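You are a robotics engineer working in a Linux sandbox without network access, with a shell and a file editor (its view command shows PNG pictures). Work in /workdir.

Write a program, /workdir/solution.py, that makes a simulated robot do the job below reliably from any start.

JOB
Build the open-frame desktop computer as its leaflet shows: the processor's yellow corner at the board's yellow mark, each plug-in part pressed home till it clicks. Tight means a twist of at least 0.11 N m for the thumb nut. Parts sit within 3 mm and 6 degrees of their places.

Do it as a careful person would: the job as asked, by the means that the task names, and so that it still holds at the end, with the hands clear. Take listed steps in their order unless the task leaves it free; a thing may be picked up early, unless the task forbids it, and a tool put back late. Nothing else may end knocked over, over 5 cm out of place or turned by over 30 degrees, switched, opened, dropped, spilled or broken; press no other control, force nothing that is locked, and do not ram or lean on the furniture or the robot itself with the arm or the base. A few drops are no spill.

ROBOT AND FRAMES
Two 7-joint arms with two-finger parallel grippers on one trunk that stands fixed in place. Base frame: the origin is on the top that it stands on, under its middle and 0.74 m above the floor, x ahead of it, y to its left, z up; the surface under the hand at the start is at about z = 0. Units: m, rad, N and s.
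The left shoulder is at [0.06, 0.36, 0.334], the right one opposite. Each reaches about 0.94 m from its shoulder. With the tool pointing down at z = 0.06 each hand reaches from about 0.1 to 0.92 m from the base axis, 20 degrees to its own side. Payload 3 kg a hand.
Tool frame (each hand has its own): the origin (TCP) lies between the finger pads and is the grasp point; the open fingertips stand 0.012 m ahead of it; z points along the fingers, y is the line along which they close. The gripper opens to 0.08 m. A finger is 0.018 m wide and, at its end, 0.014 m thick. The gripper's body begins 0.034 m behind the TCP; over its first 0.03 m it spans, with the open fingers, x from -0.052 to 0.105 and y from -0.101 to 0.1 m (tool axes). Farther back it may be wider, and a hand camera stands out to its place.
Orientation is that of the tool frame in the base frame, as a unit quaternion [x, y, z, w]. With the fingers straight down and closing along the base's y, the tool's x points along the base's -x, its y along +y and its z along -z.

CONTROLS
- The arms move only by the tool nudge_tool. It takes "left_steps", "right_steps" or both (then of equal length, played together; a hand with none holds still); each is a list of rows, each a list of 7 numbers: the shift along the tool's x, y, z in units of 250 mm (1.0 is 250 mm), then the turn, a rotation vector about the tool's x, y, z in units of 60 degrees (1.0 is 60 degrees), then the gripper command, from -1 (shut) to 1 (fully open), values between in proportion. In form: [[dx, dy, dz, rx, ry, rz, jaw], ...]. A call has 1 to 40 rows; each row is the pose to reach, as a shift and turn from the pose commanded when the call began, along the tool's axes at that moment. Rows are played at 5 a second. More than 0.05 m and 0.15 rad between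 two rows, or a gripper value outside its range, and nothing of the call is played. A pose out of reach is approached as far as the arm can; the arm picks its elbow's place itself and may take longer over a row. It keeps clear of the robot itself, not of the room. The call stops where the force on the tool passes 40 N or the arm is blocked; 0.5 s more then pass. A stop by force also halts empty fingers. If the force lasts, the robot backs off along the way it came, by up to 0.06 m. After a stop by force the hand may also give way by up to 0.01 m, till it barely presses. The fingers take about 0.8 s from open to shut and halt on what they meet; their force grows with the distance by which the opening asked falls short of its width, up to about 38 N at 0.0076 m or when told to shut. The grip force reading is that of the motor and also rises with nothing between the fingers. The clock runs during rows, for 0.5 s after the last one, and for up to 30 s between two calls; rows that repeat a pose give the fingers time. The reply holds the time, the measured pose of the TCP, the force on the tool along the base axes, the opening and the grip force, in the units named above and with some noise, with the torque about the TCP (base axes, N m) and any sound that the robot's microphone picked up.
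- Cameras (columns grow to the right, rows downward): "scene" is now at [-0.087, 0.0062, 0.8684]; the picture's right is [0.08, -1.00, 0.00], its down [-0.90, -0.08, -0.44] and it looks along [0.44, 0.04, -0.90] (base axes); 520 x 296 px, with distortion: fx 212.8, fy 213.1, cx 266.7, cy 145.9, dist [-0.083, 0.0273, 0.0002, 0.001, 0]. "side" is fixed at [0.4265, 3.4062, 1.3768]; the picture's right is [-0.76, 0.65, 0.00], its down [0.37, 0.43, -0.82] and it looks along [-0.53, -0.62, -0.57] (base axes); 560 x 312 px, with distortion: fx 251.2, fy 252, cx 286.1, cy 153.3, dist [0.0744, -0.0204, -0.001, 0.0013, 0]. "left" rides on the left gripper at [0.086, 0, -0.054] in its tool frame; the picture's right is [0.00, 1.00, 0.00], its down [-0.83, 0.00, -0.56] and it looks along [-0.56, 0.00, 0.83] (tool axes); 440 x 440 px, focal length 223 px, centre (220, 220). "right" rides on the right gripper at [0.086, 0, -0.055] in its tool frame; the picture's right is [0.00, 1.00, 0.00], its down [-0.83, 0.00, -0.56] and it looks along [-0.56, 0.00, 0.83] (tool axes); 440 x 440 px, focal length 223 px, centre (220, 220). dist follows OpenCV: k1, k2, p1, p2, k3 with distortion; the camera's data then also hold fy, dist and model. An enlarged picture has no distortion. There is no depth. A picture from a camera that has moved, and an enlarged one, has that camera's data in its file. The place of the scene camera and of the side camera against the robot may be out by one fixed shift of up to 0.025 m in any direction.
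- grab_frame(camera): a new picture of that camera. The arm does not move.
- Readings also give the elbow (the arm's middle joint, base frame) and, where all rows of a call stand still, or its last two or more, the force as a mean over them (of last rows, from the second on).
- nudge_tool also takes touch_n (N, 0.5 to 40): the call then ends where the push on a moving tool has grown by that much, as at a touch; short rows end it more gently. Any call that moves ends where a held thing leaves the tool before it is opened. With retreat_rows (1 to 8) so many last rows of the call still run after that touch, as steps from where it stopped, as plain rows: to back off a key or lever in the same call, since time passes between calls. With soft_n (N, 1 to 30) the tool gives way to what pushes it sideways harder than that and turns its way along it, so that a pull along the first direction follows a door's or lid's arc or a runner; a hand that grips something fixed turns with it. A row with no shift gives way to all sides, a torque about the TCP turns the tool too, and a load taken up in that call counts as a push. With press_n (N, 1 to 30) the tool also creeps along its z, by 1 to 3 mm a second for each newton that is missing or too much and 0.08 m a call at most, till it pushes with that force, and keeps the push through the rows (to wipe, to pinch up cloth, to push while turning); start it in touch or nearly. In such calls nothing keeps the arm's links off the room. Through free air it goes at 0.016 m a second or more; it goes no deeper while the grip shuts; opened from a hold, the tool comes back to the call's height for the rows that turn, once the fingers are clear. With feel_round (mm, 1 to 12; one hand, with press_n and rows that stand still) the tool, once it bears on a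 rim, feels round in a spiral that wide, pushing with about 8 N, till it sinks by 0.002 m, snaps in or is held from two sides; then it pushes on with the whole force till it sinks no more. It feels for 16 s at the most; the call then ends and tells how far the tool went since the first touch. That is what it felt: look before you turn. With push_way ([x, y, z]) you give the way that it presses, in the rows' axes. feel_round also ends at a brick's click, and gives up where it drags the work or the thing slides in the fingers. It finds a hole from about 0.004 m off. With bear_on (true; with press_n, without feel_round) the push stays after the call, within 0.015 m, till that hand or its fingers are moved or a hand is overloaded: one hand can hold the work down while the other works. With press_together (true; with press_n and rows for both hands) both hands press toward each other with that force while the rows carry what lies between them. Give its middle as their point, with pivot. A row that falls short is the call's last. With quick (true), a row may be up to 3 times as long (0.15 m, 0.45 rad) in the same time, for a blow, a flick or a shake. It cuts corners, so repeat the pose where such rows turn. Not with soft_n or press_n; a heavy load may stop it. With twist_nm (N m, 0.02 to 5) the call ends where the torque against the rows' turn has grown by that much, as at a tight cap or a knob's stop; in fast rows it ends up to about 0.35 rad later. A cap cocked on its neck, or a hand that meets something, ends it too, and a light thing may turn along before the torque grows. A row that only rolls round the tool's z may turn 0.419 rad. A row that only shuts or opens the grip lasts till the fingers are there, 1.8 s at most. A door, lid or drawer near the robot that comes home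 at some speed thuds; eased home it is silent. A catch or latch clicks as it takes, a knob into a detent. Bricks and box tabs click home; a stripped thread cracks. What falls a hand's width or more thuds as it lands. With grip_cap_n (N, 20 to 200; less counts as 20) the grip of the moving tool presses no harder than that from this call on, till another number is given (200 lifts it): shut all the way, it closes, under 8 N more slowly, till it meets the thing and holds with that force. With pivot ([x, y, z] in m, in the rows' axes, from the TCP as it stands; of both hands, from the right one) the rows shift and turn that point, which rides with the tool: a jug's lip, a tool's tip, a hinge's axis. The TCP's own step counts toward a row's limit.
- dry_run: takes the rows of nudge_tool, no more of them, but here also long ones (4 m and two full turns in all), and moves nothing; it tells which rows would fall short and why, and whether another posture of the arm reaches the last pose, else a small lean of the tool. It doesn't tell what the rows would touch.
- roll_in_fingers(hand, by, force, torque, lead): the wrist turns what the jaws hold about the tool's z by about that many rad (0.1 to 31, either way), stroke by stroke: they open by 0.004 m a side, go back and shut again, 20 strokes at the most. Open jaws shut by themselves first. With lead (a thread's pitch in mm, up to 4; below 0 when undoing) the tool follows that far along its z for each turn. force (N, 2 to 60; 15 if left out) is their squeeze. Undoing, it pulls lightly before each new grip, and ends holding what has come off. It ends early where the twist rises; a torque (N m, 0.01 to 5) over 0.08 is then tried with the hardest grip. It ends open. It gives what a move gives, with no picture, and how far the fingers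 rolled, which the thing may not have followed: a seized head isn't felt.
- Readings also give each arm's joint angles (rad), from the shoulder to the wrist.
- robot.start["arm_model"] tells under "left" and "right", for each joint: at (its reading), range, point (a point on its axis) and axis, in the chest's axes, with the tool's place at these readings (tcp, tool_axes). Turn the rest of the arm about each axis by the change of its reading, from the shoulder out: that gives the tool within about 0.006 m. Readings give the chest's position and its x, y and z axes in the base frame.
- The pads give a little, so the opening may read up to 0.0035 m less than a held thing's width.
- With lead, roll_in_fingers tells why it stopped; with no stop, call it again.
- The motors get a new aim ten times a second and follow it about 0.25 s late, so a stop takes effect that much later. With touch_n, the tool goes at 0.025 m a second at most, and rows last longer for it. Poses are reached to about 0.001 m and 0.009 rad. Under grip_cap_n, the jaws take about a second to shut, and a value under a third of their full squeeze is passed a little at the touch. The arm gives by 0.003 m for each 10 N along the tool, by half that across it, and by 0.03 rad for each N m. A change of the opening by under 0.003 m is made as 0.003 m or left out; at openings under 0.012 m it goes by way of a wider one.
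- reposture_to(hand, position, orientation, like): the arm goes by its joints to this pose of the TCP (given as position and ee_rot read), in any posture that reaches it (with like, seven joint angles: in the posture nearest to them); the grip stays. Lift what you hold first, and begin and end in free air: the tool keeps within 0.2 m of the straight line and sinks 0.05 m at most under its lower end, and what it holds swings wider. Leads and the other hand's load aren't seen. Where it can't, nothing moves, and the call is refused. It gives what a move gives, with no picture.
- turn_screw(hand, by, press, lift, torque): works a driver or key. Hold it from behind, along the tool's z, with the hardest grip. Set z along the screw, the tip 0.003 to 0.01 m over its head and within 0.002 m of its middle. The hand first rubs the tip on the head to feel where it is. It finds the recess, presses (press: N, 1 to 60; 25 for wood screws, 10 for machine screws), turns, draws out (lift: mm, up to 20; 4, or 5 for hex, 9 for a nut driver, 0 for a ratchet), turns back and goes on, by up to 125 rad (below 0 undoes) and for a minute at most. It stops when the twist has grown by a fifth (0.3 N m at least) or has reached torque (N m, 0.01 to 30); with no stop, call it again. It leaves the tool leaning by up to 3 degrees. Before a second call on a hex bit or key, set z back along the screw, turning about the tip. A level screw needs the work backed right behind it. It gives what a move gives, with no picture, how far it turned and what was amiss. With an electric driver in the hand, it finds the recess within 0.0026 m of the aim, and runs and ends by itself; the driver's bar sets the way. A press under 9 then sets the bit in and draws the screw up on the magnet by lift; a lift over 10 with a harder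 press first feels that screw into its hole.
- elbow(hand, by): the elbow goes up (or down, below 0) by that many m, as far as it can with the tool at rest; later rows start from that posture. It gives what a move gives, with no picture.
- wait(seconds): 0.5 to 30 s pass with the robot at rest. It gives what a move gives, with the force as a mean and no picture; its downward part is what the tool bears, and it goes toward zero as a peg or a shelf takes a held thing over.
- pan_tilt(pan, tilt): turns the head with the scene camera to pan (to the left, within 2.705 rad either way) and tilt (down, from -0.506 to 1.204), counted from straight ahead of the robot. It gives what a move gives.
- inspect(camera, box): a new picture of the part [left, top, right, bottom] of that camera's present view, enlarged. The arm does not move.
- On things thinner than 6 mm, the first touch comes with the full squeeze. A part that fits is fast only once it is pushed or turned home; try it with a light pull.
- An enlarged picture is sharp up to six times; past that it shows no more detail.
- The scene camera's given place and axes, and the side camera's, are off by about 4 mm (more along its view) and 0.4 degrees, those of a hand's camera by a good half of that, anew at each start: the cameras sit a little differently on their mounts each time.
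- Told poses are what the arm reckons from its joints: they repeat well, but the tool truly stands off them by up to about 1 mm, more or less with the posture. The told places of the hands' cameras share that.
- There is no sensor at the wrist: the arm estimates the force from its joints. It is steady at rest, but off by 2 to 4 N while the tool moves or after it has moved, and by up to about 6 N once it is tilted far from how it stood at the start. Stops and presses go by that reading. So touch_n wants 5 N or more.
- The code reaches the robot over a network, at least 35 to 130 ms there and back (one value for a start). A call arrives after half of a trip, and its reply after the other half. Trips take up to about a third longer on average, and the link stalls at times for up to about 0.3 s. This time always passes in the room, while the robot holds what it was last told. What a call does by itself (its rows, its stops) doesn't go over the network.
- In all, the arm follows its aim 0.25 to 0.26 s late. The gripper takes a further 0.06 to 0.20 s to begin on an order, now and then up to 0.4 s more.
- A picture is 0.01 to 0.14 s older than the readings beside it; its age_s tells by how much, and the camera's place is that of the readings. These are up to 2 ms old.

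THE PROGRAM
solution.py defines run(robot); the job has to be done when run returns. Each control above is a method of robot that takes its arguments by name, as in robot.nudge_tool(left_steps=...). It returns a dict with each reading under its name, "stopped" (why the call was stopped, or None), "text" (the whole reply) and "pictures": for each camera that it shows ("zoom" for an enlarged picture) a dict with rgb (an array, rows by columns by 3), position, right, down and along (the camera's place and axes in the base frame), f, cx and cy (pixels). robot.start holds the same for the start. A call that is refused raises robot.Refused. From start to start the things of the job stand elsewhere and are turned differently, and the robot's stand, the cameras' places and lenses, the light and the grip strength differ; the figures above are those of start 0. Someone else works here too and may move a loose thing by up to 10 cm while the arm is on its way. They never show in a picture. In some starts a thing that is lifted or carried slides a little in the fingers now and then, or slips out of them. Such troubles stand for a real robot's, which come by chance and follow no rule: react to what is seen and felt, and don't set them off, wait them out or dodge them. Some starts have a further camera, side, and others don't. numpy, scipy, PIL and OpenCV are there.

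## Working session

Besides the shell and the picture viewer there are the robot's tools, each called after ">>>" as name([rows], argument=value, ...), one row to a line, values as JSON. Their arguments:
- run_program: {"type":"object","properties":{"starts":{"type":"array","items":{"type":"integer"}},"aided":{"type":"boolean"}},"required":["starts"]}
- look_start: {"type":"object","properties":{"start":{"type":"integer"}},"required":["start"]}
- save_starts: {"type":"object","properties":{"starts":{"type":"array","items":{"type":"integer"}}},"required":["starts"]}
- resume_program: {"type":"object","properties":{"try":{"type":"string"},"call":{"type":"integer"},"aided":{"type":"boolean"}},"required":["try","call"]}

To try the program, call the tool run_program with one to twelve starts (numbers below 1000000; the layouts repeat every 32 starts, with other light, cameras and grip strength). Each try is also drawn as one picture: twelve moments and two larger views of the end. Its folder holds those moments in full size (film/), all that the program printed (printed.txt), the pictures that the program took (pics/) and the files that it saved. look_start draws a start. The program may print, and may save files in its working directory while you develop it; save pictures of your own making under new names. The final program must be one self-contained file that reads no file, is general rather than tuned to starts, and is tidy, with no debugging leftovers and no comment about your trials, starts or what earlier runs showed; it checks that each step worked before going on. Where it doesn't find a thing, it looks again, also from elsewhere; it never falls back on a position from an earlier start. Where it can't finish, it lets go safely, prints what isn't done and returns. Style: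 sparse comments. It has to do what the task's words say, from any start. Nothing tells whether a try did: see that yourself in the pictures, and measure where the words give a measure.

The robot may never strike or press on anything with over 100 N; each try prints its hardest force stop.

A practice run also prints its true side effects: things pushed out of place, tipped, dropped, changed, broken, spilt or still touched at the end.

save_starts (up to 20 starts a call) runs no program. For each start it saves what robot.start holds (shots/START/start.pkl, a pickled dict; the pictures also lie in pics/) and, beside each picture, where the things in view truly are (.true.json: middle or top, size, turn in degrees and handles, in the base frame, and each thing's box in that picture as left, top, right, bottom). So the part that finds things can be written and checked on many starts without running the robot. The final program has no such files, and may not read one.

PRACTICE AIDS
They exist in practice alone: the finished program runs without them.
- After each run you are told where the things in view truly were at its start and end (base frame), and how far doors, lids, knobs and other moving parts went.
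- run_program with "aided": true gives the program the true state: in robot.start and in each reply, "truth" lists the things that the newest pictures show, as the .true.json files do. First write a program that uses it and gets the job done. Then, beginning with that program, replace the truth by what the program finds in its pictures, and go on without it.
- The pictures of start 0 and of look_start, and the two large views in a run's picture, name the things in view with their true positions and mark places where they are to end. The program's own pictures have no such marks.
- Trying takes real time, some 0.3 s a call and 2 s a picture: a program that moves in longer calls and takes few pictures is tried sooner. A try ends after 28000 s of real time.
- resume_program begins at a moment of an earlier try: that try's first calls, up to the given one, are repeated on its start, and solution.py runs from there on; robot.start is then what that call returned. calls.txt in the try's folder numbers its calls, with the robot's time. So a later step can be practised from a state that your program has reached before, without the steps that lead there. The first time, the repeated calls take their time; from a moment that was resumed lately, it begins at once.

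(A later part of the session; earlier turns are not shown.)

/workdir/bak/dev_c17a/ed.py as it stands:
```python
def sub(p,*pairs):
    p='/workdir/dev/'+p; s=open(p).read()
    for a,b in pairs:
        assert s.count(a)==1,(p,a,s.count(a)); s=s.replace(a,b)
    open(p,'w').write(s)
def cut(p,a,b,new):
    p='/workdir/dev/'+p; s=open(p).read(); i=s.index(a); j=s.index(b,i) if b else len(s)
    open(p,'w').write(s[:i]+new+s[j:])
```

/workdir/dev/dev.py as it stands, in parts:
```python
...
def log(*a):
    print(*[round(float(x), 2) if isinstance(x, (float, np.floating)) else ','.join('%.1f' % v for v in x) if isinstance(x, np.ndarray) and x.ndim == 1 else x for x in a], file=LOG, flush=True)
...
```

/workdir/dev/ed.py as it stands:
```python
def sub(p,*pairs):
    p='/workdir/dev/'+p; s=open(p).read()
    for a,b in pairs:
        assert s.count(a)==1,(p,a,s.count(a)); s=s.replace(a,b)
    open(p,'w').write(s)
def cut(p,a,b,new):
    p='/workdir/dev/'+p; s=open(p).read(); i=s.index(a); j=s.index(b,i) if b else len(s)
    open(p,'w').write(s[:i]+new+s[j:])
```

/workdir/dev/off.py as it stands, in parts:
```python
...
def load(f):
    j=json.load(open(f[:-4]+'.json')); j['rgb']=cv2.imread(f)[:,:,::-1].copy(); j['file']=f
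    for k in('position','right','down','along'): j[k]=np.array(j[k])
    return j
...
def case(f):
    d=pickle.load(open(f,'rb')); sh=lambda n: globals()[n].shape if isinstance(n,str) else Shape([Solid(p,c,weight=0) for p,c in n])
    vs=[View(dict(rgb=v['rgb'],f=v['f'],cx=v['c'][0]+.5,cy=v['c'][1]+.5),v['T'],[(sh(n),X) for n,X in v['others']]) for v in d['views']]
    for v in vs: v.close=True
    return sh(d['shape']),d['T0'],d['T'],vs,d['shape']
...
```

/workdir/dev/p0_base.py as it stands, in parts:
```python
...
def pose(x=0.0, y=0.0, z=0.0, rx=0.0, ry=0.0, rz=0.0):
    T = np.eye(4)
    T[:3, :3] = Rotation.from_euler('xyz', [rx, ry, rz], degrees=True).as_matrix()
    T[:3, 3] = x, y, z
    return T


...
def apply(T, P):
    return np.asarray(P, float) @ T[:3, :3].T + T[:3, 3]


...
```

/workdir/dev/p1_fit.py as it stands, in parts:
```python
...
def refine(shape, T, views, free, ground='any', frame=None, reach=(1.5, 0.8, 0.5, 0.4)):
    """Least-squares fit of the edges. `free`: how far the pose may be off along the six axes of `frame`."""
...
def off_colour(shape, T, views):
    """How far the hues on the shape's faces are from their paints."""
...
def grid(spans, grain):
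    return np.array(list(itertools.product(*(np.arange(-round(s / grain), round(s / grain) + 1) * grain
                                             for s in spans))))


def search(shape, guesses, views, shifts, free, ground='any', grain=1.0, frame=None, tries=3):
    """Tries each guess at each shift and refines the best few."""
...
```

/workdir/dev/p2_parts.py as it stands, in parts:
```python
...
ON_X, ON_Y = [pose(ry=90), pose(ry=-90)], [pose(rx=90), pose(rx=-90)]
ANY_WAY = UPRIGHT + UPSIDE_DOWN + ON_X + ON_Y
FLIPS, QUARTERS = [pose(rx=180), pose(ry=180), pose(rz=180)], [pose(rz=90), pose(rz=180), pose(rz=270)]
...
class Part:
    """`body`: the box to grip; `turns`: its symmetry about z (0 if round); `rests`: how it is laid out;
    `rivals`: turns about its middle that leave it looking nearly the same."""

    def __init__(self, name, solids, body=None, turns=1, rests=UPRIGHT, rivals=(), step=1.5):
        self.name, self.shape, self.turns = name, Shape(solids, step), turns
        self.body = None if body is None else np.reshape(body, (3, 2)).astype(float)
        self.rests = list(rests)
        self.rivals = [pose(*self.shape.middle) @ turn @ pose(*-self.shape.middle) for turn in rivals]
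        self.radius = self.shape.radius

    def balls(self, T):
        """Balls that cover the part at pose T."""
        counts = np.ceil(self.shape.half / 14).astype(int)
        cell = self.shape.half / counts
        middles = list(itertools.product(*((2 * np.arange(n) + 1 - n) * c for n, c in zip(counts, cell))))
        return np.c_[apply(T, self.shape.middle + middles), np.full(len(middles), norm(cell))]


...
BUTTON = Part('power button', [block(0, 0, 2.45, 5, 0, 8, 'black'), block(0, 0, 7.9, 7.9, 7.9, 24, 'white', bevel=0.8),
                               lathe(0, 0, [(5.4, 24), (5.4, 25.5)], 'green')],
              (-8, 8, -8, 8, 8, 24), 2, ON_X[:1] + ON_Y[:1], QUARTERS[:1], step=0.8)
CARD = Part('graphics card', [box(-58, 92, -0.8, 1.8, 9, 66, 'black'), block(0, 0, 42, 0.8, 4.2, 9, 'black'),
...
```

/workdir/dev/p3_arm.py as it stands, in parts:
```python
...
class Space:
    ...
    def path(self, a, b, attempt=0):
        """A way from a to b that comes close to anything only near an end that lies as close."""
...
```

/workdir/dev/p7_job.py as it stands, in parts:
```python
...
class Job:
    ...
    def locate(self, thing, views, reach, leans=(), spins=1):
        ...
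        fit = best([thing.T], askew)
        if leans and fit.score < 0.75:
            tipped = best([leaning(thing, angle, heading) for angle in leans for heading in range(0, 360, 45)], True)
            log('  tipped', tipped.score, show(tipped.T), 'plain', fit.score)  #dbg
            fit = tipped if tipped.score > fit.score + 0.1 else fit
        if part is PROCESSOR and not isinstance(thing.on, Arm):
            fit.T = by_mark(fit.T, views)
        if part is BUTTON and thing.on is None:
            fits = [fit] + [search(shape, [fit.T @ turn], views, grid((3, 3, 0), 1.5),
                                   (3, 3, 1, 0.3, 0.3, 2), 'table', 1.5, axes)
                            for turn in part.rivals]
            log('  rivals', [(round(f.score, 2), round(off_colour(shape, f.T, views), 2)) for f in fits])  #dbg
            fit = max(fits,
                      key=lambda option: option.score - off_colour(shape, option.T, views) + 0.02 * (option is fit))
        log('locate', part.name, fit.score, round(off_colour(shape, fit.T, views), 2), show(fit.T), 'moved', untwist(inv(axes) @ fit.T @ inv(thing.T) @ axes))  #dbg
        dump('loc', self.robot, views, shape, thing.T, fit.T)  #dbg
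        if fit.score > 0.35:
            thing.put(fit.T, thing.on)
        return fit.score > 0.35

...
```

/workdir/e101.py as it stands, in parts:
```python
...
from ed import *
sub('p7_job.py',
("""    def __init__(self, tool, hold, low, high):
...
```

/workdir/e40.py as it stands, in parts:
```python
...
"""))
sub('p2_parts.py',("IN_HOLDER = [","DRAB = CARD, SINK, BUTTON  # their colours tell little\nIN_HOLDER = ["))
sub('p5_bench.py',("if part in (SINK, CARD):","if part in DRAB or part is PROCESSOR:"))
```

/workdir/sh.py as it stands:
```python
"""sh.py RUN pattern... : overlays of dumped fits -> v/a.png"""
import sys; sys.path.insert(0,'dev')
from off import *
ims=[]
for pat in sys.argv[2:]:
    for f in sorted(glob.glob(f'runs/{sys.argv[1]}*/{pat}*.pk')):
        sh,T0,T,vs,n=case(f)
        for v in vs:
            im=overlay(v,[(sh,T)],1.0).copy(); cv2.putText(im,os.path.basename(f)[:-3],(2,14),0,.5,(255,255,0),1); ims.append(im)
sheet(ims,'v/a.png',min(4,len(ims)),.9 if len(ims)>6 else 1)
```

```bash
cd /workdir; grep -n 'checkpoint' runs/046_start79/log.txt | tail -3; grep -A400 '^sits 0.0,2.3' runs/046_start79/log.txt | grep -v '^    option' | cut -c1-170 | head -90
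```

```text
407:== checkpoint 7 call 1100 t 1916.0 real 1452
430:== checkpoint 6 call 1143 t 1970.4 real 1496
465:== checkpoint 5 call 1207 t 2057.5 real 1566
sits 0.0,2.3,-2.9,-0.5,-0.0,0.2
pinches 14.2,13.9,13.7,19.9,9.9,9.2
excess inf 13 rough 9.54
plan memory module 9.54 right grip 3.6,-38.7,41.4,-155.0,7.4,83.4 depth 11.35 open 17.21 251.8,76.3,70.0,-155.0,7.9,-102.9 None
locate memory module 0.71 0.67 253.1,40.7,28.4,-0.4,0.1,173.7 moved 1.8,2.9,0.1,-0.1,-0.1,-0.0
locate memory module 0.72 0.57 251.8,39.4,31.5,0.2,0.2,173.7 moved -1.3,-1.0,3.1,-0.6,-0.0,-0.0
room 3.57
width 7.6 for 8.21 N 39.0 0.8,1.7,-1.2
#1312 nudge_tool {'touch_n': 25} z 91.3 F -0.4,-0.1,-2.0 Mz -0.1 w 0.0 stopped in row 2 (right hand): the held thing left the tool; the commanded pose is now the measured
LOST memory module 251.8,40.6,49.0,0.4,0.2,173.7
FOUND memory module 1.26 262.6,37.3,35.7,3.4,71.5,173.0 246.7,40.3,41.1
pinches 5.7,5.4,5.9,7.1,9.4,8.0,7.5,6.9,10.0,8.9,9.7,8.8,9.8,8.7,8.1,7.8,8.6,13.1,10.1,17.6,11.5,18.9,6.2,6.7
excess inf 5 rough 5.55
plan memory module 5.55 right grip -10.0,53.8,32.3,104.7,-7.9,85.9 depth 12.21 open 18.16 226.1,-10.4,56.4,176.0,0.3,-109.0 None
locate memory module 0.74 0.69 264.1,37.7,37.6,7.6,76.2,177.1 moved 1.1,0.5,0.5,-1.6,-4.6,0.0
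locate memory module 0.64 0.75 264.0,37.8,37.5,4.9,75.4,174.4 moved 0.0,0.0,0.2,0.7,0.7,-0.0
room 5.03
width 0.0 for 9.16 N 28.3 -0.3,0.1,-1.0
LOST memory module 264.0,37.8,37.5,4.9,75.4,174.4
FOUND memory module 1.26 266.3,39.4,35.6,-0.2,73.3,175.1 250.1,40.7,40.5
pinches 7.5,7.6,10.1,7.7,10.0,11.3,8.2,17.1,20.7,21.5,13.2,8.9,7.6,16.6,9.8,10.4,6.6
excess inf 5 rough 6.8
plan memory module 6.8 right grip -9.4,-48.8,35.6,107.0,16.6,97.5 depth 11.72 open 14.09 239.0,90.5,54.9,178.8,-2.1,-76.6 None
locate memory module 0.77 0.5 267.5,40.7,38.3,7.5,79.0,-177.7 moved 0.8,1.5,1.0,-2.0,-5.7,-0.2
locate memory module 0.69 0.49 267.4,39.8,38.8,4.7,80.2,179.7 moved -0.1,-0.9,0.1,0.5,-1.2,0.1
room 1.86
#1369 nudge_tool {'touch_n': 7} z 55.9 F -1.1,-0.4,1.3 Mz 0.21 w 14.0 stopped in row 8 (right hand): TOUCH (on line)
width 0.0 for 5.09 N 30.3 0.0,0.3,-3.7
LOST memory module 267.4,39.8,38.8,4.7,80.2,179.7
FOUND memory module 1.25 268.2,39.4,34.4,0.7,73.2,174.4 252.0,41.1,39.3
pinches 7.6,10.3,8.8,7.7,20.4,15.6,25.0,25.5,11.3,10.6,7.8,8.1,9.1
excess inf 5 rough 7.73
plan memory module 7.73 left grip -11.7,-9.6,36.4,-107.1,-10.5,-87.0 depth 8.95 open 12.12 238.0,52.4,56.1,180.0,0.0,94.7 None
locate memory module 0.75 0.62 269.7,37.6,33.3,9.1,78.4,-177.7 moved 1.1,-1.5,-2.6,-2.2,-5.1,-0.4
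locate memory module 0.59 0.52 269.2,39.0,35.8,1.2,78.3,175.0 moved -0.5,1.1,2.6,1.6,0.0,0.5
room 0.29
#1396 nudge_tool {'touch_n': 7} z 58.0 F -1.6,1.0,0.7 Mz 0.12 w 11.7 stopped in row 7 (left hand): TOUCH (on line)
MISSED -0.1,-0.4,-3.5,-0.2,-0.0,0.2
pinches 7.9,8.5,19.4,7.5,7.8,12.5
excess inf 5 rough 7.63
plan memory module 7.63 left grip -10.0,49.6,32.6,-105.7,-0.6,-91.5 depth 12.07 open 16.19 234.2,-7.0,52.4,176.0,-1.4,84.1 None
locate memory module 0.79 0.61 269.1,39.5,36.7,-2.4,78.2,171.5 moved -0.2,0.4,0.9,0.7,-0.0,-0.0
locate memory module 0.68 0.66 269.1,39.6,38.0,-4.4,78.3,169.5 moved 0.0,0.1,1.3,0.4,-0.1,0.0
room 1.43
#1408 nudge_tool {'touch_n': 7} z 56.0 F -1.2,1.8,2.6 Mz 0.13 w 15.7 stopped in row 8 (left hand): TOUCH (on line)
width 0.0 for 6.77 N 30.9 -0.6,-0.5,-4.1
LOST memory module 269.1,39.6,38.0,-4.4,78.3,169.5
FOUND memory module 1.26 268.2,38.7,34.4,0.3,73.8,174.1 251.9,40.4,39.1
pinches 9.9,11.6,8.1,11.1,11.8,14.8,17.9,12.4,8.4,9.3
excess inf 5 rough 10.31
plan memory module 10.31 right grip -11.3,33.9,34.2,114.3,-7.9,71.3 depth 12.15 open 19.86 235.0,8.2,54.8,-175.0,15.4,-109.5 None
locate memory module 0.59 0.6 268.6,38.4,37.7,1.7,77.9,175.1 moved 0.2,-0.1,2.2,-0.7,-4.0,-0.3
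locate memory module 0.45 0.57 268.7,38.9,37.2,4.2,77.8,178.1 moved 0.1,0.4,-0.6,-0.5,0.1,0.6
room 0.63
#1437 nudge_tool {'touch_n': 7} z 57.1 F -1.3,0.3,0.0 Mz 0.06 w 20.0 stopped in row 9 (right hand): TOUCH (on line)
width 0.0 for 10.86 N 30.3 -1.1,0.8,-4.1
LOST memory module 268.7,38.9,37.2,4.2,77.8,178.1
FOUND memory module 1.28 268.2,40.0,34.3,-0.4,73.7,173.5 252.0,41.8,39.1
pinches 7.7,7.7,7.6,16.1,14.4,21.1,17.6,17.9,20.9,19.1,8.1,8.5,7.8
excess inf 5 rough 7.73
plan memory module 7.73 right grip -11.9,-23.4,36.7,108.4,13.2,95.9 depth 8.86 open 13.09 239.0,66.7,56.1,-178.8,-1.8,-81.8 None
locate memory module 0.82 0.56 269.8,42.3,35.7,0.6,78.5,174.2 moved 1.2,2.4,0.0,-0.8,-4.8,-0.2
locate memory module 0.7 0.56 269.9,42.4,35.1,-1.6,78.0,172.1 moved 0.1,0.0,-0.4,0.5,0.5,0.1
room 0.04
#1468 nudge_tool {'touch_n': 7} z 58.1 F -1.1,-1.1,1.2 Mz 0.15 w 13.0 stopped in row 8 (right hand): TOUCH (on line)
MISSED -1.2,-0.6,-3.6,0.3,0.1,0.1
pinches 8.9,11.5,15.8,15.9,12.7,18.3,24.8,7.5,8.0
excess inf 5 rough 9.67
plan memory module 9.67 right grip -10.3,41.7,32.7,107.6,-0.4,92.6 depth 12.04 open 15.8 235.6,4.1,51.7,-174.4,-2.2,-96.1 None
locate memory module 0.66 0.48 269.4,40.7,37.1,-3.5,78.3,170.8 moved -0.5,-1.9,1.9,0.3,-0.3,0.5
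locate memory module 0.64 0.59 269.3,40.5,37.0,0.2,77.2,174.2 moved -0.1,-0.1,0.2,-0.6,1.2,-0.2
room 1.61
#1480 nudge_tool {'touch_n': 7} z 56.3 F -1.4,0.6,1.5 Mz 0.21 w 15.9 stopped in row 8 (right hand): TOUCH (on line)
#1482 nudge_tool {} z 59.5 F -0.4,-1.7,1.0 Mz 0.19 w 4.0 stopped in row 1 (right hand): the force on the tool passed its limit at 40 N (the readings are from after the st
width 4.0 for 6.8 N 0.1 -0.5,0.7,-5.3
LOST memory module 259.3,41.7,65.7,0.3,77.4,174.7
FOUND memory module 1.26 269.0,40.9,34.5,0.7,74.0,174.6 252.8,42.7,39.2
pinches 8.9,11.0,14.4,15.1,22.8,18.7,26.5,10.8,7.8,12.2,8.6,14.6
excess inf 5 rough 7.96
plan memory module 7.96 right grip -11.7,7.7,36.2,105.7,-13.7,90.0 depth 9.45 open 12.75 236.9,36.7,55.8,-179.8,-3.9,-109.3 None
locate memory module 0.72 0.67 270.5,41.6,35.8,-6.3,79.9,167.9 moved 1.1,0.5,-0.4,0.7,-6.1,0.2
locate memory module 0.61 0.61 270.1,41.4,37.2,1.3,77.6,175.1 moved -0.3,0.0,2.1,-1.1,2.5,-0.3
room 1.73
#1509 nudge_tool {'touch_n': 7} z 57.6 F -0.2,-0.9,1.8 Mz 0.17 w 13.1 stopped in row 7 (right hand): TOUCH (on line)
width 0.0 for 3.75 N 29.7 -1.0,0.4,-3.5
LOST memory module 270.1,41.4,37.2,1.3,77.6,175.1
FOUND memory module 1.31 270.0,42.3,34.9,0.1,73.5,174.0 253.8,44.0,39.7
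pinches 8.5,7.2,9.0,12.1,15.1,14.3,8.5,19.2,17.8,16.5,12.5,9.3,15.3,10.5,8.5
excess inf 5 rough 7.87
plan memory module 7.87 left grip -10.0,-45.3,35.8,106.2,16.3,92.3 depth 11.0 open 13.61 243.5,90.6,54.7,179.7,2.4,-79.8 None
```

```bash
cd /workdir; ls -t *.py | head -30 | tr '\n' ' '; grep -l 'restore(' *.py | head; cat mk.py; ls runs/046_start79/ck_*
```

```text
e.py t_yel.py solution.py unused.py wrap.py t53.py t52.py t51.py t50.py t49.py t48.py t47.py t46.py t45.py t44.py e101.py t56.py t55.py t54.py e100.py fl.py e_a.py t43.py t42.py t41.py e42.py t23.py e41.py t40.py e40.py solution.py
"""mk.py final | mk.py dev [main.py] [TRY LABEL]"""
import sys,glob,base64,pickle,re
parts=sorted(glob.glob('dev/p[0-9]_*.py'))
src=''.join(open(p).read() for p in parts)
if sys.argv[1]=='final':
    src=''.join(l for l in src.splitlines(True) if not l.rstrip().endswith('#dbg'))
    src=src.rstrip()+'\n'
else:
    src+='\n'+open('dev/dev.py').read()+'\nSTATE = None\n'
    if len(sys.argv)>4:
        d=open(f'runs/{sys.argv[3]}/ck_{sys.argv[4]}.pk','rb').read()
        src+='STATE = base64.b64decode(%r)\n'%base64.b64encode(d).decode(); print('try',sys.argv[3],'call',pickle.loads(d)[0])
    src+=open('dev/'+sys.argv[2]).read()
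open('solution.py','w').write(src); compile(src,'solution.py','exec')
runs/046_start79/ck_10.pk
runs/046_start79/ck_11.pk
runs/046_start79/ck_12.pk
runs/046_start79/ck_13.pk
runs/046_start79/ck_14.pk
runs/046_start79/ck_15.pk
runs/046_start79/ck_16.pk
runs/046_start79/ck_17.pk
runs/046_start79/ck_18.pk
runs/046_start79/ck_19.pk
runs/046_start79/ck_5.pk
runs/046_start79/ck_6.pk
runs/046_start79/ck_7.pk
runs/046_start79/ck_8.pk
runs/046_start79/ck_9.pk
runs/046_start79/ck_survey.pk
```

```bash
cd /workdir; grep -l 'rough' *.py | tr '\n' ' '; cat t53.py; cat dev/m1.py; cat dev/ck.py; cat t50.py
```

```text
e100.py e42.py solution.py t23.py t30.py exec(open('/workdir/dev/ck.py').read())
job=state('042_start37','survey'); b=job.bench; arm=b.arms[1]
Q=np.array([[0.056, 0.07, -0.063, 2.78, -0.005, 0.286, -1.625],[0.138, -0.035, 0.093, 2.754, 1.025, 0.874, -1.354],[0.452, -0.138, 0.007, 2.724, 2.039, 1.466, -1.073]])
st=next(t for t in b.things if t.part is STICK)
for a,c in zip(Q,Q[1:]):
    for q in np.linspace(a,c,11):
        T=arm.chain.tools(q)[0]; h=hand_shape(4); P=apply(T,h.samples[:,:3])
        print(show(T).round(), 'low',P[:,2].min().round(), 'stick',STICK.shape.distance(apply(inv(st.T),P)).min().round(), arm.space().clearance(q)[0].round())
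def run(robot):
    robot=Spy(robot)
    try:
        if STATE: job=restore(STATE,robot); [a.read(robot.start) for a in job.bench.arms]
        else: job=Job(robot)
        try:
            if not STATE:
                job.bench.overview(); job.bench.survey(); job.list_seats(); checkpoint(job,'survey')
            job.build()
        except (Trouble, robot.Refused) as e:
            log('STOPPED',e,traceback.format_exc()); print('Stopped:',e,len(job.seats))
        job.withdraw(); log('END',robot.n,robot.t,job.undone); print(job.undone)
    except Exception: log('EXC',traceback.format_exc()); print('EXC')
import glob,os,sys
os.makedirs('/tmp/ck',exist_ok=True)
_src=''.join(open(p).read() for p in sorted(glob.glob('/workdir/dev/p[0-9]_*.py')))+'\n'+open('/workdir/dev/dev.py').read().replace("open('log.txt', 'w')","sys.stdout")
open('/tmp/ck/all.py','w').write(_src); exec(compile(_src,'/tmp/ck/all.py','exec'))
class Dummy: n=0
def state(run,label): return restore(open(f'/workdir/runs/{run}/ck_{label}.pk','rb').read(),Dummy())
exec(open('/workdir/dev/plot.py').read())
import sys; sys.path.insert(0,'dev')
from off import *
def log(*a): print(*a)
vs=case('runs/042_start42/1301_pin.pk')[3]+case('runs/042_start42/1311_pin.pk')[3]
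def build(p):
    return ([block(0,0,28,28,p['b'],34,'fins'),block(0,0,p['a'],p['a2'],p['z'],p['s'],'orange'),block(0,0,8,42.5,p['s'],7.4,'steel')]
      +[disc(0,y,2.75,p['s']-0.01,'mouth',16) for y in (-36.5,36.5)])
par=dict(a=18,a2=18,b=4.5,z=0,s=4.3)
T=pickle.load(open('v/T.pk','rb'))
pics=[dict(rgb=v.rgb,f=v.f,cx=v.c[0]+.5,cy=v.c[1]+.5,T=v.T) for v in vs]
par,T,C,D,views,S=bundle(build,par,pics,T,reach=(2,2,1.5,1.5,1,1,.7,.7,.5,.5),sigD=(.6,.6,.6,.15,.15,.15))
sheet([overlay(v,[(S,T)],1.0,g=.8)[60:360,60:380] for v in views[:3]]+[gam(v.rgb)[60:360,60:380] for v in views[:3]],'v/a.png',3,1.4)
```

```bash
cd /workdir; grep -h -E '^plan .*' runs/04[3-6]_start*/log.txt | wc -l; for d in runs/04[3-6]_start*; do awk -v d=$d '/^excess/{e=$2; r=$5; getline; if ($0 ~ /^plan/ && index($0, " " r " ")) {name=$2; pl=1; p=$0}} pl && /^(width|MISSED|LOST|plan)/ && $0!=p {print d, name, r, $1, $2, $3, $4; pl=0}' $d/log.txt; done | grep -v start79 | cut -c6-100 | paste - - 
```

```text
451
045_start64 graphics 2.24 width 65.7 for 66.3	045_start65 graphics 1.82 width 65.8 for 66.37
045_start67 spacer 5.95 width 10.7 for 11.95	045_start67 thumb 13.16 width 14.1 for 15.82
045_start67 power 2.51 width 15.2 for 16.14	045_start69 memory 5.43 width 5.9 for 7.13
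045_start69 memory 6.62 width 5.5 for 7.4	045_start69 memory 7.98 width 6.3 for 8.11
045_start69 memory 8.87 width 5.2 for 6.74	045_start71 processor inf LOST processor 489.1,-18.7,-5.4,0.0,-0.0,85.5 
045_start71 memory 4.29 width 5.3 for 6.82	045_start71 memory 5.9 width 5.6 for 7.35
045_start73 power 2.35 width 24.8 for 25.66	045_start77 power 5.02 MISSED -0.3,0.4,-8.4,0.1,0.0,0.1  
045_start77 power 5.77 width 15.1 for 16.52	045_start77 graphics 2.26 width 66.5 for 67.03
046_start66 spacer 2.91 width 0.0 for 11.98	046_start66 processor 3.02 width 38.6 for 40.04
046_start66 memory 6.21 width 5.1 for 6.91	046_start66 power 2.26 width 24.6 for 25.62
046_start68 graphics 2.03 width 65.9 for 66.95	046_start70 power 1.47 MISSED 0.1,-0.0,-8.1,0.1,-0.2,0.1  
046_start70 power 1.68 MISSED -0.4,-0.7,-5.1,0.1,0.1,-0.3  	046_start70 power 3.55 MISSED 0.3,-0.3,-7.3,0.3,0.1,-0.2  
046_start70 power 3.81 MISSED -0.1,0.2,-5.3,-0.2,-0.0,0.1  	046_start70 power 5.68 MISSED -0.3,0.1,-7.8,0.3,-0.3,0.0  
046_start70 power 3.94 MISSED 0.0,0.8,-6.9,-0.3,-0.1,-0.3  	046_start70 power 5.63 MISSED -0.1,-0.1,-8.8,0.1,0.3,-0.2  
046_start70 power 5.89 MISSED -0.1,0.7,-6.3,0.2,-0.1,0.1  	046_start70 power 1.63 MISSED -0.1,-0.4,-8.6,-0.1,0.1,-0.0  
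046_start70 power 1.99 MISSED -0.3,0.3,-6.8,-0.1,0.1,-0.1  	046_start70 power 3.92 MISSED 0.4,-0.2,-6.7,0.1,0.1,-0.2  
046_start70 power 4.21 MISSED 0.5,0.6,-5.4,-0.1,-0.1,0.0  	046_start70 power 5.81 width 14.8 for 16.14
046_start74 power 1.97 width 24.6 for 25.69	046_start76 spacer 4.6 MISSED 0.3,-0.3,-24.4,-0.0,0.1,0.2  
046_start76 spacer 5.31 width 10.3 for 12.41	046_start76 memory 5.41 width 5.5 for 7.16
046_start76 memory 6.26 width 6.0 for 7.32	046_start76 memory 7.51 width 5.5 for 5.8
046_start76 power 4.56 width 14.6 for 16.6	046_start76 graphics 9.16 width 0.0 for 57.26
046_start76 graphics 17.41 MISSED 0.7,0.3,-10.2,-0.1,-0.1,0.0  	046_start76 graphics inf LOST graphics card 116.3,19.3,28.3,97.2,-3.1,-63.6
046_start76 graphics 22.81 MISSED 0.5,0.2,-9.7,0.1,0.2,0.1  	046_start76 graphics 16.89 LOST graphics card 127.2,19.3,27.3,94.4,-2.2,-66.1
046_start76 graphics inf LOST graphics card 125.7,16.8,30.8,99.9,-2.5,-71.0	046_start78 processor 2.28 width 38.9 for 40.04
046_start78 memory 6.09 width 5.9 for 7.05	046_start78 memory 6.53 MISSED 0.5,0.7,-6.5,-0.2,-0.0,-0.2  
046_start78 memory 7.76 MISSED 0.3,-0.3,-11.1,-0.2,0.0,0.1  	046_start78 memory 6.86 width 6.6 for 8.03
046_start78 graphics 4.27 width 66.7 for 67.04	
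```

```bash
cd /workdir; grep -A400 '== checkpoint 3 ' runs/046_start70/log.txt | grep -v '^    option' | cut -c1-190 | head -40; grep -B8 -A10 'MISSED -0.3,0.4,-8.4' runs/045_start77/log.txt | cut -c1-190
```

```text
== checkpoint 3 call 1316 t 2254.7 real 1815
pinches 1.6,1.8,1.3,1.6,2.1,1.5,4.3,2.9,1.3,3.2,1.9,1.4,2.1,2.2,5.0,4.5,5.7,6.5,1.5,4.0,4.4,1.7,1.5,5.1
excess inf 5 rough 1.47
plan power button 1.47 right grip 2.3,8.0,12.7,89.8,0.7,-0.3 depth 17.97 open 34.6 384.1,-165.2,15.9,179.8,0.3,-90.0 None
  rivals [(np.float64(0.52), np.float64(0.5)), (np.float64(0.51), np.float64(0.51))]
locate power button 0.52 0.5 396.7,-163.8,8.3,90.0,-0.0,-92.1 moved -0.2,-0.5,0.4,-0.0,-0.0,-1.4
  rivals [(np.float64(0.59), np.float64(0.5)), (np.float64(0.59), np.float64(0.5))]
locate power button 0.59 0.5 396.7,-163.8,8.4,90.0,-0.1,-91.9 moved 0.1,0.0,0.1,-0.1,0.0,0.2
room 4.57
#1329 nudge_tool {'touch_n': 7} z 24.4 F -0.1,-1.8,-2.3 Mz 0.12 w 35.2 stopped in row 9 (right hand): TOUCH (on line)
MISSED 0.1,-0.0,-8.1,0.1,-0.2,0.1
pinches 1.6,1.4,1.3,2.8,3.9,1.7,5.4,2.6,4.2,1.8,3.3,2.8,5.9,4.6,1.7,1.4,4.7,3.4,6.7,8.8,3.5,3.1,1.5,7.0
excess inf 5 rough 1.68
plan power button 1.68 left grip 2.8,7.8,12.8,-90.1,-0.2,175.4 depth 18.47 open 34.54 383.9,-166.2,16.2,179.9,-4.5,88.3 None
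  rivals [(np.float64(0.55), np.float64(0.55)), (np.float64(0.55), np.float64(0.55))]
locate power button 0.55 0.55 402.7,-163.3,9.0,90.0,-0.1,-91.8 moved 5.9,0.5,0.6,0.0,-0.0,0.1
  rivals [(np.float64(0.55), np.float64(0.55)), (np.float64(0.54), np.float64(0.55))]
locate power button 0.55 0.55 402.6,-163.2,9.3,90.0,-0.1,-91.7 moved -0.1,0.0,0.3,0.0,0.0,0.1
room 4.02
#1344 nudge_tool {'touch_n': 7} z 22.1 F 0.1,0.0,0.6 Mz -0.01 w 34.8 stopped in row 10 (left hand): TOUCH (on line)
MISSED -0.4,-0.7,-5.1,0.1,0.1,-0.3
pinches 1.4,1.3,2.2,1.3,1.4,3.7,1.6,1.9,3.9,3.1,5.1,4.7,1.3,4.1,4.0,5.3,4.6,5.9,7.0,5.1,5.9,4.0,1.8,5.1
excess inf 5 rough 3.55
plan power button 3.55 right grip 1.3,8.3,12.8,90.0,2.2,-1.9 depth 17.83 open 34.78 389.8,-164.1,17.6,-179.9,1.8,-89.6 None
  rivals [(np.float64(0.57), np.float64(0.5)), (np.float64(0.56), np.float64(0.5))]
locate power button 0.57 0.5 406.6,-163.3,9.1,90.0,0.0,-90.1 moved 4.0,-0.4,-0.2,0.1,0.0,1.6
  rivals [(np.float64(0.53), np.float64(0.5)), (np.float64(0.53), np.float64(0.5))]
locate power button 0.53 0.5 406.4,-163.3,8.7,89.8,0.0,-90.4 moved -0.2,0.1,-0.4,-0.0,0.2,-0.2
room 3.79
#1359 nudge_tool {'touch_n': 7} z 24.3 F 0.9,-0.5,-0.4 Mz -0.05 w 35.2 stopped in row 10 (right hand): TOUCH (on line)
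MISSED 0.3,-0.3,-7.3,0.3,0.1,-0.2
pinches 1.3,1.3,1.5,2.1,3.2,4.6,6.6,2.7,7.2,6.5,7.0,4.6,6.2,1.9,3.6,3.5,6.4,4.7,3.8,7.6,11.4,8.6,7.3,7.4
excess inf 2 rough 3.81
plan power button 3.81 left grip 2.4,7.4,12.8,90.7,-0.3,0.7 depth 18.7 open 34.63 393.6,-165.6,16.1,-179.6,-0.6,-90.7 None
  rivals [(np.float64(0.51), np.float64(0.44)), (np.float64(0.35), np.float64(0.44))]
locate power button 0.51 0.44 410.6,-162.0,7.6,89.8,-0.1,-89.2 moved 4.1,1.0,-1.1,-0.1,-0.0,1.2
  rivals [(np.float64(0.54), np.float64(0.51)), (np.float64(0.51), np.float64(0.51))]
locate power button 0.54 0.51 410.4,-162.2,8.8,89.8,-0.2,-89.2 moved -0.2,-0.2,1.2,-0.1,-0.0,0.0
room 4.66
#1374 nudge_tool {'touch_n': 7} z 21.5 F 0.4,0.1,1.0 Mz -0.03 w 34.8 stopped in row 10 (left hand): TOUCH (on line)
excess inf 5 rough 5.02
plan power button 5.02 left grip 8.2,0.3,12.9,86.1,22.6,-99.1 depth 18.91 open 36.53 209.3,-330.0,23.4,179.7,8.4,-8.4 None
  rivals [(np.float64(0.55), np.float64(0.12)), (np.float64(0.44), np.float64(0.11))]
locate power button 0.55 0.12 216.3,-318.6,14.5,4.4,-89.9,54.1 moved 0.0,0.6,-0.6,-0.1,0.0,-0.3
  rivals [(np.float64(0.57), np.float64(0.18)), (np.float64(0.48), np.float64(0.18))]
locate power button 0.57 0.18 218.0,-317.9,16.7,-8.0,-89.9,66.7 moved 1.7,0.7,2.2,-0.0,-0.0,0.2
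room 0.09
#1355 nudge_tool {'touch_n': 7} z 33.3 F 1.8,1.8,2.9 Mz -0.01 w 37.1 stopped in row 10 (left hand): TOUCH (on line)
MISSED -0.3,0.4,-8.4,0.1,0.0,0.1
pinches 4.7,7.5,5.0,5.3,7.6,7.4,5.1,7.7,7.9,7.5,8.2,7.2,10.1,10.1,10.3,7.7,9.0,6.4,8.4,8.2,8.4,5.3,8.1,5.8
excess inf 5 rough 5.77
plan power button 5.77 right grip 10.6,10.2,15.8,-86.7,0.7,45.9 depth 23.31 open 25.52 201.0,-326.0,27.4,-175.9,-44.1,147.6 None
  rivals [(np.float64(0.62), np.float64(0.11)), (np.float64(0.58), np.float64(0.11))]
locate power button 0.62 0.11 216.6,-319.3,15.5,-14.1,-89.8,72.7 moved -1.4,-1.5,-1.2,-0.0,-0.0,-0.0
  rivals [(np.float64(0.53), np.float64(0.18)), (np.float64(0.46), np.float64(0.13))]
locate power button 0.53 0.18 216.7,-318.9,15.1,-64.1,-89.9,122.9 moved 0.1,0.4,-0.4,0.0,-0.1,0.1
room 1.41
width 15.1 for 16.52 N 33.2 0.6,-0.4,-0.6
PUT DOWN power button
```

```bash
cd /workdir; ls runs/046_start70 | grep -E '^13[2-5]' | tr '\n' ' '; python3 sh.py 046_start70 '132[5-9]_loc' '134[0-4]_loc'  '135[5-9]_loc' ; grep -n 'power button' runs/046_start70/log.txt | head -3; grep -h -i 'button' runs/046_start70/*.txt | grep -v -E '^(plan|locate|regard|found|LOST|FOUND|PUT)' | head -5 | cut -c1-300; ls runs/046_start70 | grep -v pk
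```

```text
1323_loc.pk 1327_loc.pk 1338_loc.pk 1342_loc.pk 1353_loc.pk 1357_loc.pk 135_base.pk 15:found power button 0.67 396.9,-163.0,7.9,90.0,0.0,-90.6
505:plan power button 1.47 right grip 2.3,8.0,12.7,89.8,0.7,-0.3 depth 17.97 open 34.6 384.1,-165.2,15.9,179.8,0.3,-90.0 None
507:locate power button 0.52 0.5 396.7,-163.8,8.3,90.0,-0.0,-92.1 moved -0.2,-0.5,0.4,-0.0,-0.0,-1.4
leads power button 8.0,220.2,139.8,7.9,90.0 7.3,220.2,139.8,7.9,90.0 6.9,221.0,139.8,7.9,90.0 6.6,220.0,139.7,7.9,90.0 6.5,220.0,139.7,7.9,90.0 6.5,219.5,139.2,7.9,90.0
calls.txt
film
film.png
full.txt
log.txt
pics
printed.txt
solution.py
```

View /workdir/v/a.png

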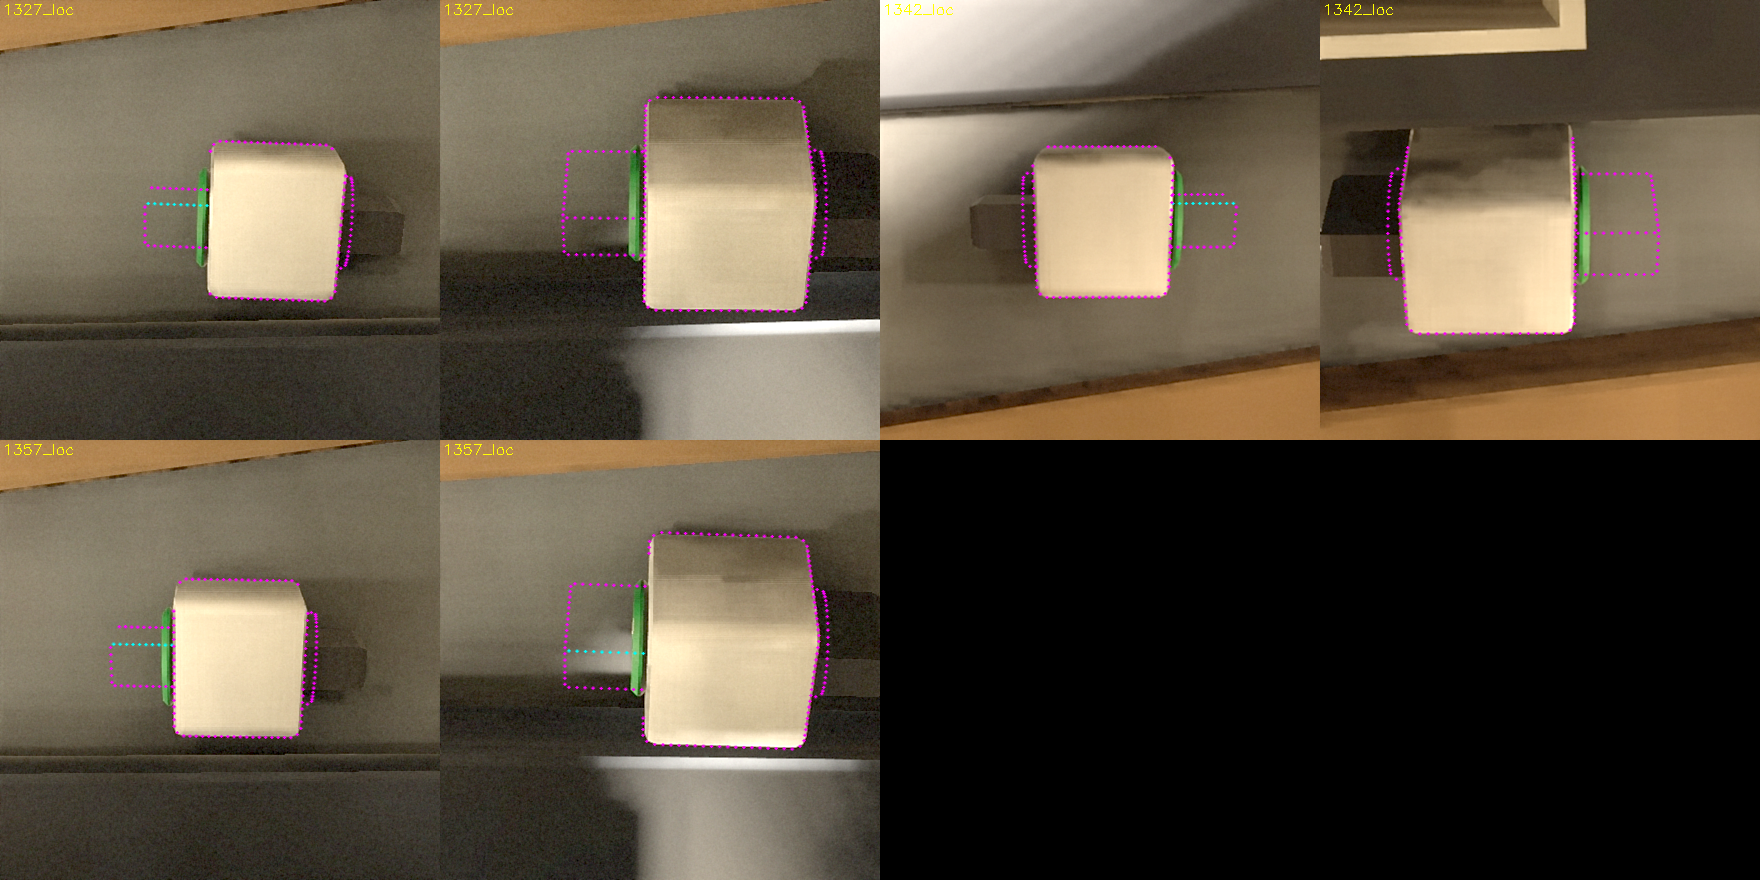

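```bash
cd /workdir; cat > e.py <<'E'
import sys; sys.path.insert(0,'dev')
from ed import *
sub('p2_parts.py',
("    `rivals`: turns about its middle that leave it looking nearly the same.", "    `rivals`: turns about the body's middle that leave it looking nearly the same."),
("        self.rivals = [pose(*self.shape.middle) @ turn @ pose(*-self.shape.middle) for turn in rivals]",
 "        self.rivals = [pose(*self.body.mean(1)) @ turn @ pose(*-self.body.mean(1)) for turn in rivals]"),
("(-8, 8, -8, 8, 8, 24), 2, ON_X[:1] + ON_Y[:1], QUARTERS[:1], step=0.8)",
 "(-8, 8, -8, 8, 8, 24), 2, ON_X[:1] + ON_Y[:1], ANY_WAY[1:] + [T @ pose(rz=90) for T in ANY_WAY], 0.8)"))
sub('p7_job.py',
("""            fits = [fit] + [search(shape, [fit.T @ turn], views, grid((3, 3, 0), 1.5),
                                   (3, 3, 1, 0.3, 0.3, 2), 'table', 1.5, axes)
                            for turn in part.rivals]
""","""            fits = [fit] + [refine(shape, fit.T @ turn, views, (3, 3, 1, 0.3, 0.3, 2), 'table', axes)
                            for turn in part.rivals if abs((fit.T @ turn - fit.T)[2, 2]) < 0.5]
"""))
E
python3 e.py; cat > t_but.py <<'E'
import sys; sys.path.insert(0,'dev')
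from off import *
for d in sorted(glob.glob('runs/04[56]_start*')):
    k=0
    for f in sorted(glob.glob(d+'/*_loc.pk'),key=lambda f:int(os.path.basename(f).split('_')[0])):
        if pickle.load(open(f,'rb'))['shape']!='BUTTON': continue
        sh,T0,T,vs,n=case(f)
        axes=pose(*apply(T,sh.middle))
        if T[2,3]>100: continue
        k+=1
        if k>3: break
        fits=[refine(sh,T@turn,vs,(3,3,1,.3,.3,2),'table',axes) for turn in [pose()]+BUTTON.rivals if abs((T@turn-T)[2,2])<.5]
        tot=np.array([g.score-off_colour(sh,g.T,vs) for g in fits]); tot[0]+=.02
        same=np.array([g.T[:3,2]@T[:3,2]>.9 for g in fits])
        b=tot.argmax()
        print(d[9:],os.path.basename(f)[:-7],len(vs),'best',b,'dot %.0f'%(fits[b].T[:3,2]@T[:3,2]),'same',np.round(tot[same],2),'others max',np.round(tot[~same].max(initial=-9),2), 'sc', np.round(fits[0].score,2), np.round(max([g.score for g,s in zip(fits,same) if not s] or [0]),2))
E
python3 t_but.py
```

```text
start64 1339 1 best 0 dot 1 same [0.37 0.2 ] others max -0.23 sc 0.7 0.5
start64 1343 1 best 0 dot 1 same [0.37 0.2 ] others max -0.25 sc 0.7 0.49
start64 1347 2 best 0 dot 1 same [0.38 0.2 ] others max -0.24 sc 0.72 0.47
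start65 1345 1 best 0 dot 1 same [0.39 0.34] others max 0.02 sc 0.65 0.53
start65 1349 2 best 0 dot 1 same [0.38 0.34] others max 0.05 sc 0.64 0.56
start67 1747 1 best 0 dot 1 same [0.39 0.32] others max -0.05 sc 0.55 0.37
start67 1752 2 best 0 dot 1 same [0.26 0.21] others max -0.09 sc 0.51 0.36
start67 1799 1 best 0 dot 1 same [0.34 0.18] others max -0.04 sc 0.72 0.51
start69 1587 1 best 0 dot 1 same [0.36 0.16] others max -0.1 sc 0.67 0.41
start69 1591 1 best 0 dot 1 same [0.38 0.18] others max -0.08 sc 0.7 0.44
start69 1595 2 best 0 dot 1 same [0.38 0.15] others max -0.12 sc 0.65 0.4
start71 1594 1 best 0 dot 1 same [0.36 0.14] others max -0.28 sc 0.64 0.39
start71 1598 1 best 0 dot 1 same [0.37 0.14] others max -0.3 sc 0.67 0.39
start71 1602 2 best 0 dot 1 same [0.38 0.14] others max -0.32 sc 0.69 0.41
start73 1269 1 best 0 dot 1 same [0.39 0.19] others max -0.11 sc 0.65 0.43
start73 1273 2 best 0 dot 1 same [0.39 0.2 ] others max -0.07 sc 0.72 0.51
start73 1319 1 best 0 dot 1 same [0.42 0.19] others max -0.1 sc 0.8 0.46
start75 1345 1 best 0 dot 1 same [0.53 0.41] others max 0.09 sc 0.77 0.56
start75 1349 2 best 0 dot 1 same [0.4  0.33] others max -0.0 sc 0.66 0.54
start77 1342 1 best 0 dot 1 same [0.5  0.45] others max 0.1 sc 0.61 0.48
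start77 1349 1 best 0 dot 1 same [0.43 0.33] others max 0.07 sc 0.54 0.4
start77 1353 2 best 0 dot 1 same [0.41 0.3 ] others max 0.05 sc 0.57 0.39
start103 1382 1 best 0 dot 1 same [0.29 0.21] others max -0.15 sc 0.66 0.52
start103 1386 2 best 0 dot 1 same [0.19 0.12] others max -0.16 sc 0.53 0.45
start66 1537 1 best 0 dot 1 same [0.3  0.11] others max 0.09 sc 0.75 0.49
start66 1541 2 best 0 dot 1 same [0.14 0.  ] others max 0.1 sc 0.58 0.41
start66 1570 1 best 0 dot 1 same [0.56 0.43] others max 0.09 sc 0.81 0.56
start68 1313 1 best 0 dot 1 same [0.44 0.25] others max -0.06 sc 0.61 0.36
start68 1317 1 best 0 dot 1 same [0.44 0.22] others max -0.05 sc 0.61 0.37
start68 1321 2 best 0 dot 1 same [0.34 0.16] others max -0.09 sc 0.55 0.36
start70 1323 1 best 1 dot -1 same [0.04 0.01] others max 0.46 sc 0.52 0.77
start70 1327 2 best 1 dot -1 same [0.11 0.09] others max 0.5 sc 0.59 0.8
start70 1338 1 best 1 dot -1 same [0.04 0.  ] others max 0.43 sc 0.57 0.79
start74 1339 1 best 0 dot 1 same [0.51 0.36] others max -0.02 sc 0.75 0.52
start74 1343 2 best 0 dot 1 same [0.33 0.24] others max -0.11 sc 0.68 0.5
start74 1372 1 best 0 dot 1 same [0.56 0.39] others max 0.02 sc 0.83 0.51
start76 1811 1 best 0 dot 1 same [0.48 0.26] others max 0.02 sc 0.7 0.44
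start76 1820 1 best 0 dot 1 same [0.43 0.36] others max 0.08 sc 0.7 0.5
start76 1824 2 best 0 dot 1 same [0.46 0.34] others max 0.03 sc 0.68 0.44
start78 1771 1 best 0 dot 1 same [0.36 0.19] others max -0.06 sc 0.73 0.46
start78 1775 2 best 0 dot 1 same [0.35 0.21] others max -0.08 sc 0.67 0.45
start79 1577 1 best 0 dot 1 same [0.49 0.38] others max 0.11 sc 0.66 0.52
start79 1581 1 best 0 dot 1 same [0.53 0.4 ] others max 0.13 sc 0.72 0.55
start79 1587 2 best 0 dot 1 same [0.44 0.34] others max 0.03 sc 0.62 0.46
```

```bash
cd /workdir; cat > ev.py <<'E'
import sys,glob,re
for d in sorted(glob.glob(f'runs/{sys.argv[1]}_start*')):
    out=[];cur=[];name=''
    for l in open(d+'/log.txt'):
        w=l.split()
        if not w: continue
        if w[0]=='plan':
            name=' '.join(w[1:3]) if not re.match(r'[\d.]+$',w[2]) else w[1]; cur.append('p' if w[-1]=='None' else 'h')
        elif w[0]=='MISSED': cur.append('M')
        elif w[0]=='LOST': cur.append('L')
        elif w[0]=='PUT': cur.append('D')
        elif w[0]=='TROUBLE': cur.append('T')
        elif w[0]=='MAKE': cur.append('R')
        elif w[0]=='NUT': cur.append('U')
        elif w[0]=='lowered' and (w[1],w[2])!=('0','0'): cur.append('a')
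        elif w[0]=='rise': cur.append('.')
        elif w[0]=='pressed': cur.append('!' if w[-1]=='0' else '')
        elif 'left the tool' in l: cur.append('S')
        elif l.startswith(('go failed','glide failed')): cur.append('g')
        elif l.startswith('find base'): cur.append('B')
        elif 'passed its limit' in l or 'leant' in l or 'was blocked' in l: cur.append('F')
        elif w[0] in('==','STOPPED','EXC'):
            s=''.join(cur)
            if s not in ('p.','h.','') or w[0]!='==': out.append(name.replace(' module','').replace('power b','b').replace('graphics ','').replace('thumb ','')+':'+s+(' '+w[0] if w[0]!='==' else ''))
            cur=[]
    print(d[5:],' '.join(out))
E
python3 ev.py '04[56]'
```

```text
045_start64 spacer:p.a processor:pSLp. button:hh. power:pSLh. card:hLpDLh.
045_start65 card:pDLh.
045_start67 spacer:pDLpLpgp. nut:pF. nut:pSLp. nut:pDLp. drive:pSLp. fan:p.aaaaaa.aaa button:pDLh. card:hgh.
045_start69 memory:p.aF. memory:p.pSLpSLpSLppDLh.aaaa button:hh.
045_start71 spacer:p.a drive:pFg. processor:pTLp. memory:pSLpDLh.ppDLh. button:hh.
045_start73 spacer:p.B. nut:pLp. button:pDLh.a
045_start75 spacer:pLp.
045_start77 drive:p.. fan:p.a memory:p.a button:ppMpDLh. card:pDLh.
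046_start103 heat sink:pMpLp.
046_start66 spacer:pLp. main board:pB. processor:pSLpDLh. memory:pSLp.ppDLhMh.aa button:pDLh.
046_start68 spacer:p.a processor:pp. button:hh. card:hghghgpgpDLh.
046_start70 nut:pMp. processor:pp. button:pMpMpMpMpMppMpMpMRpDLpMppMpMpMpDLhMMDLhM.
046_start74 button:pDLh.
046_start76 spacer:pMpgDgLp. spacer:RpDLp. memory:p.aaaappDLh.ppDLh.ppDLh. button:ppDLh. card:h.aaaa!!pLpLpMpgTLpMpLpgpFFgTLT STOPPED
046_start78 main board:p.aaaaaaB.aaaa processor:ppDLp. fan:p.aaa memory:p.ppDLh.pMpMpDLhDLh. card:pDLhMMMDLh.
046_start79 heat sink:pSLp. fan:p.F card:p.aaaaaa.pSLpLpLpMpLpLpMpFLpLpFLpRppDLpLpLppLphRpDSL STOPPED
```

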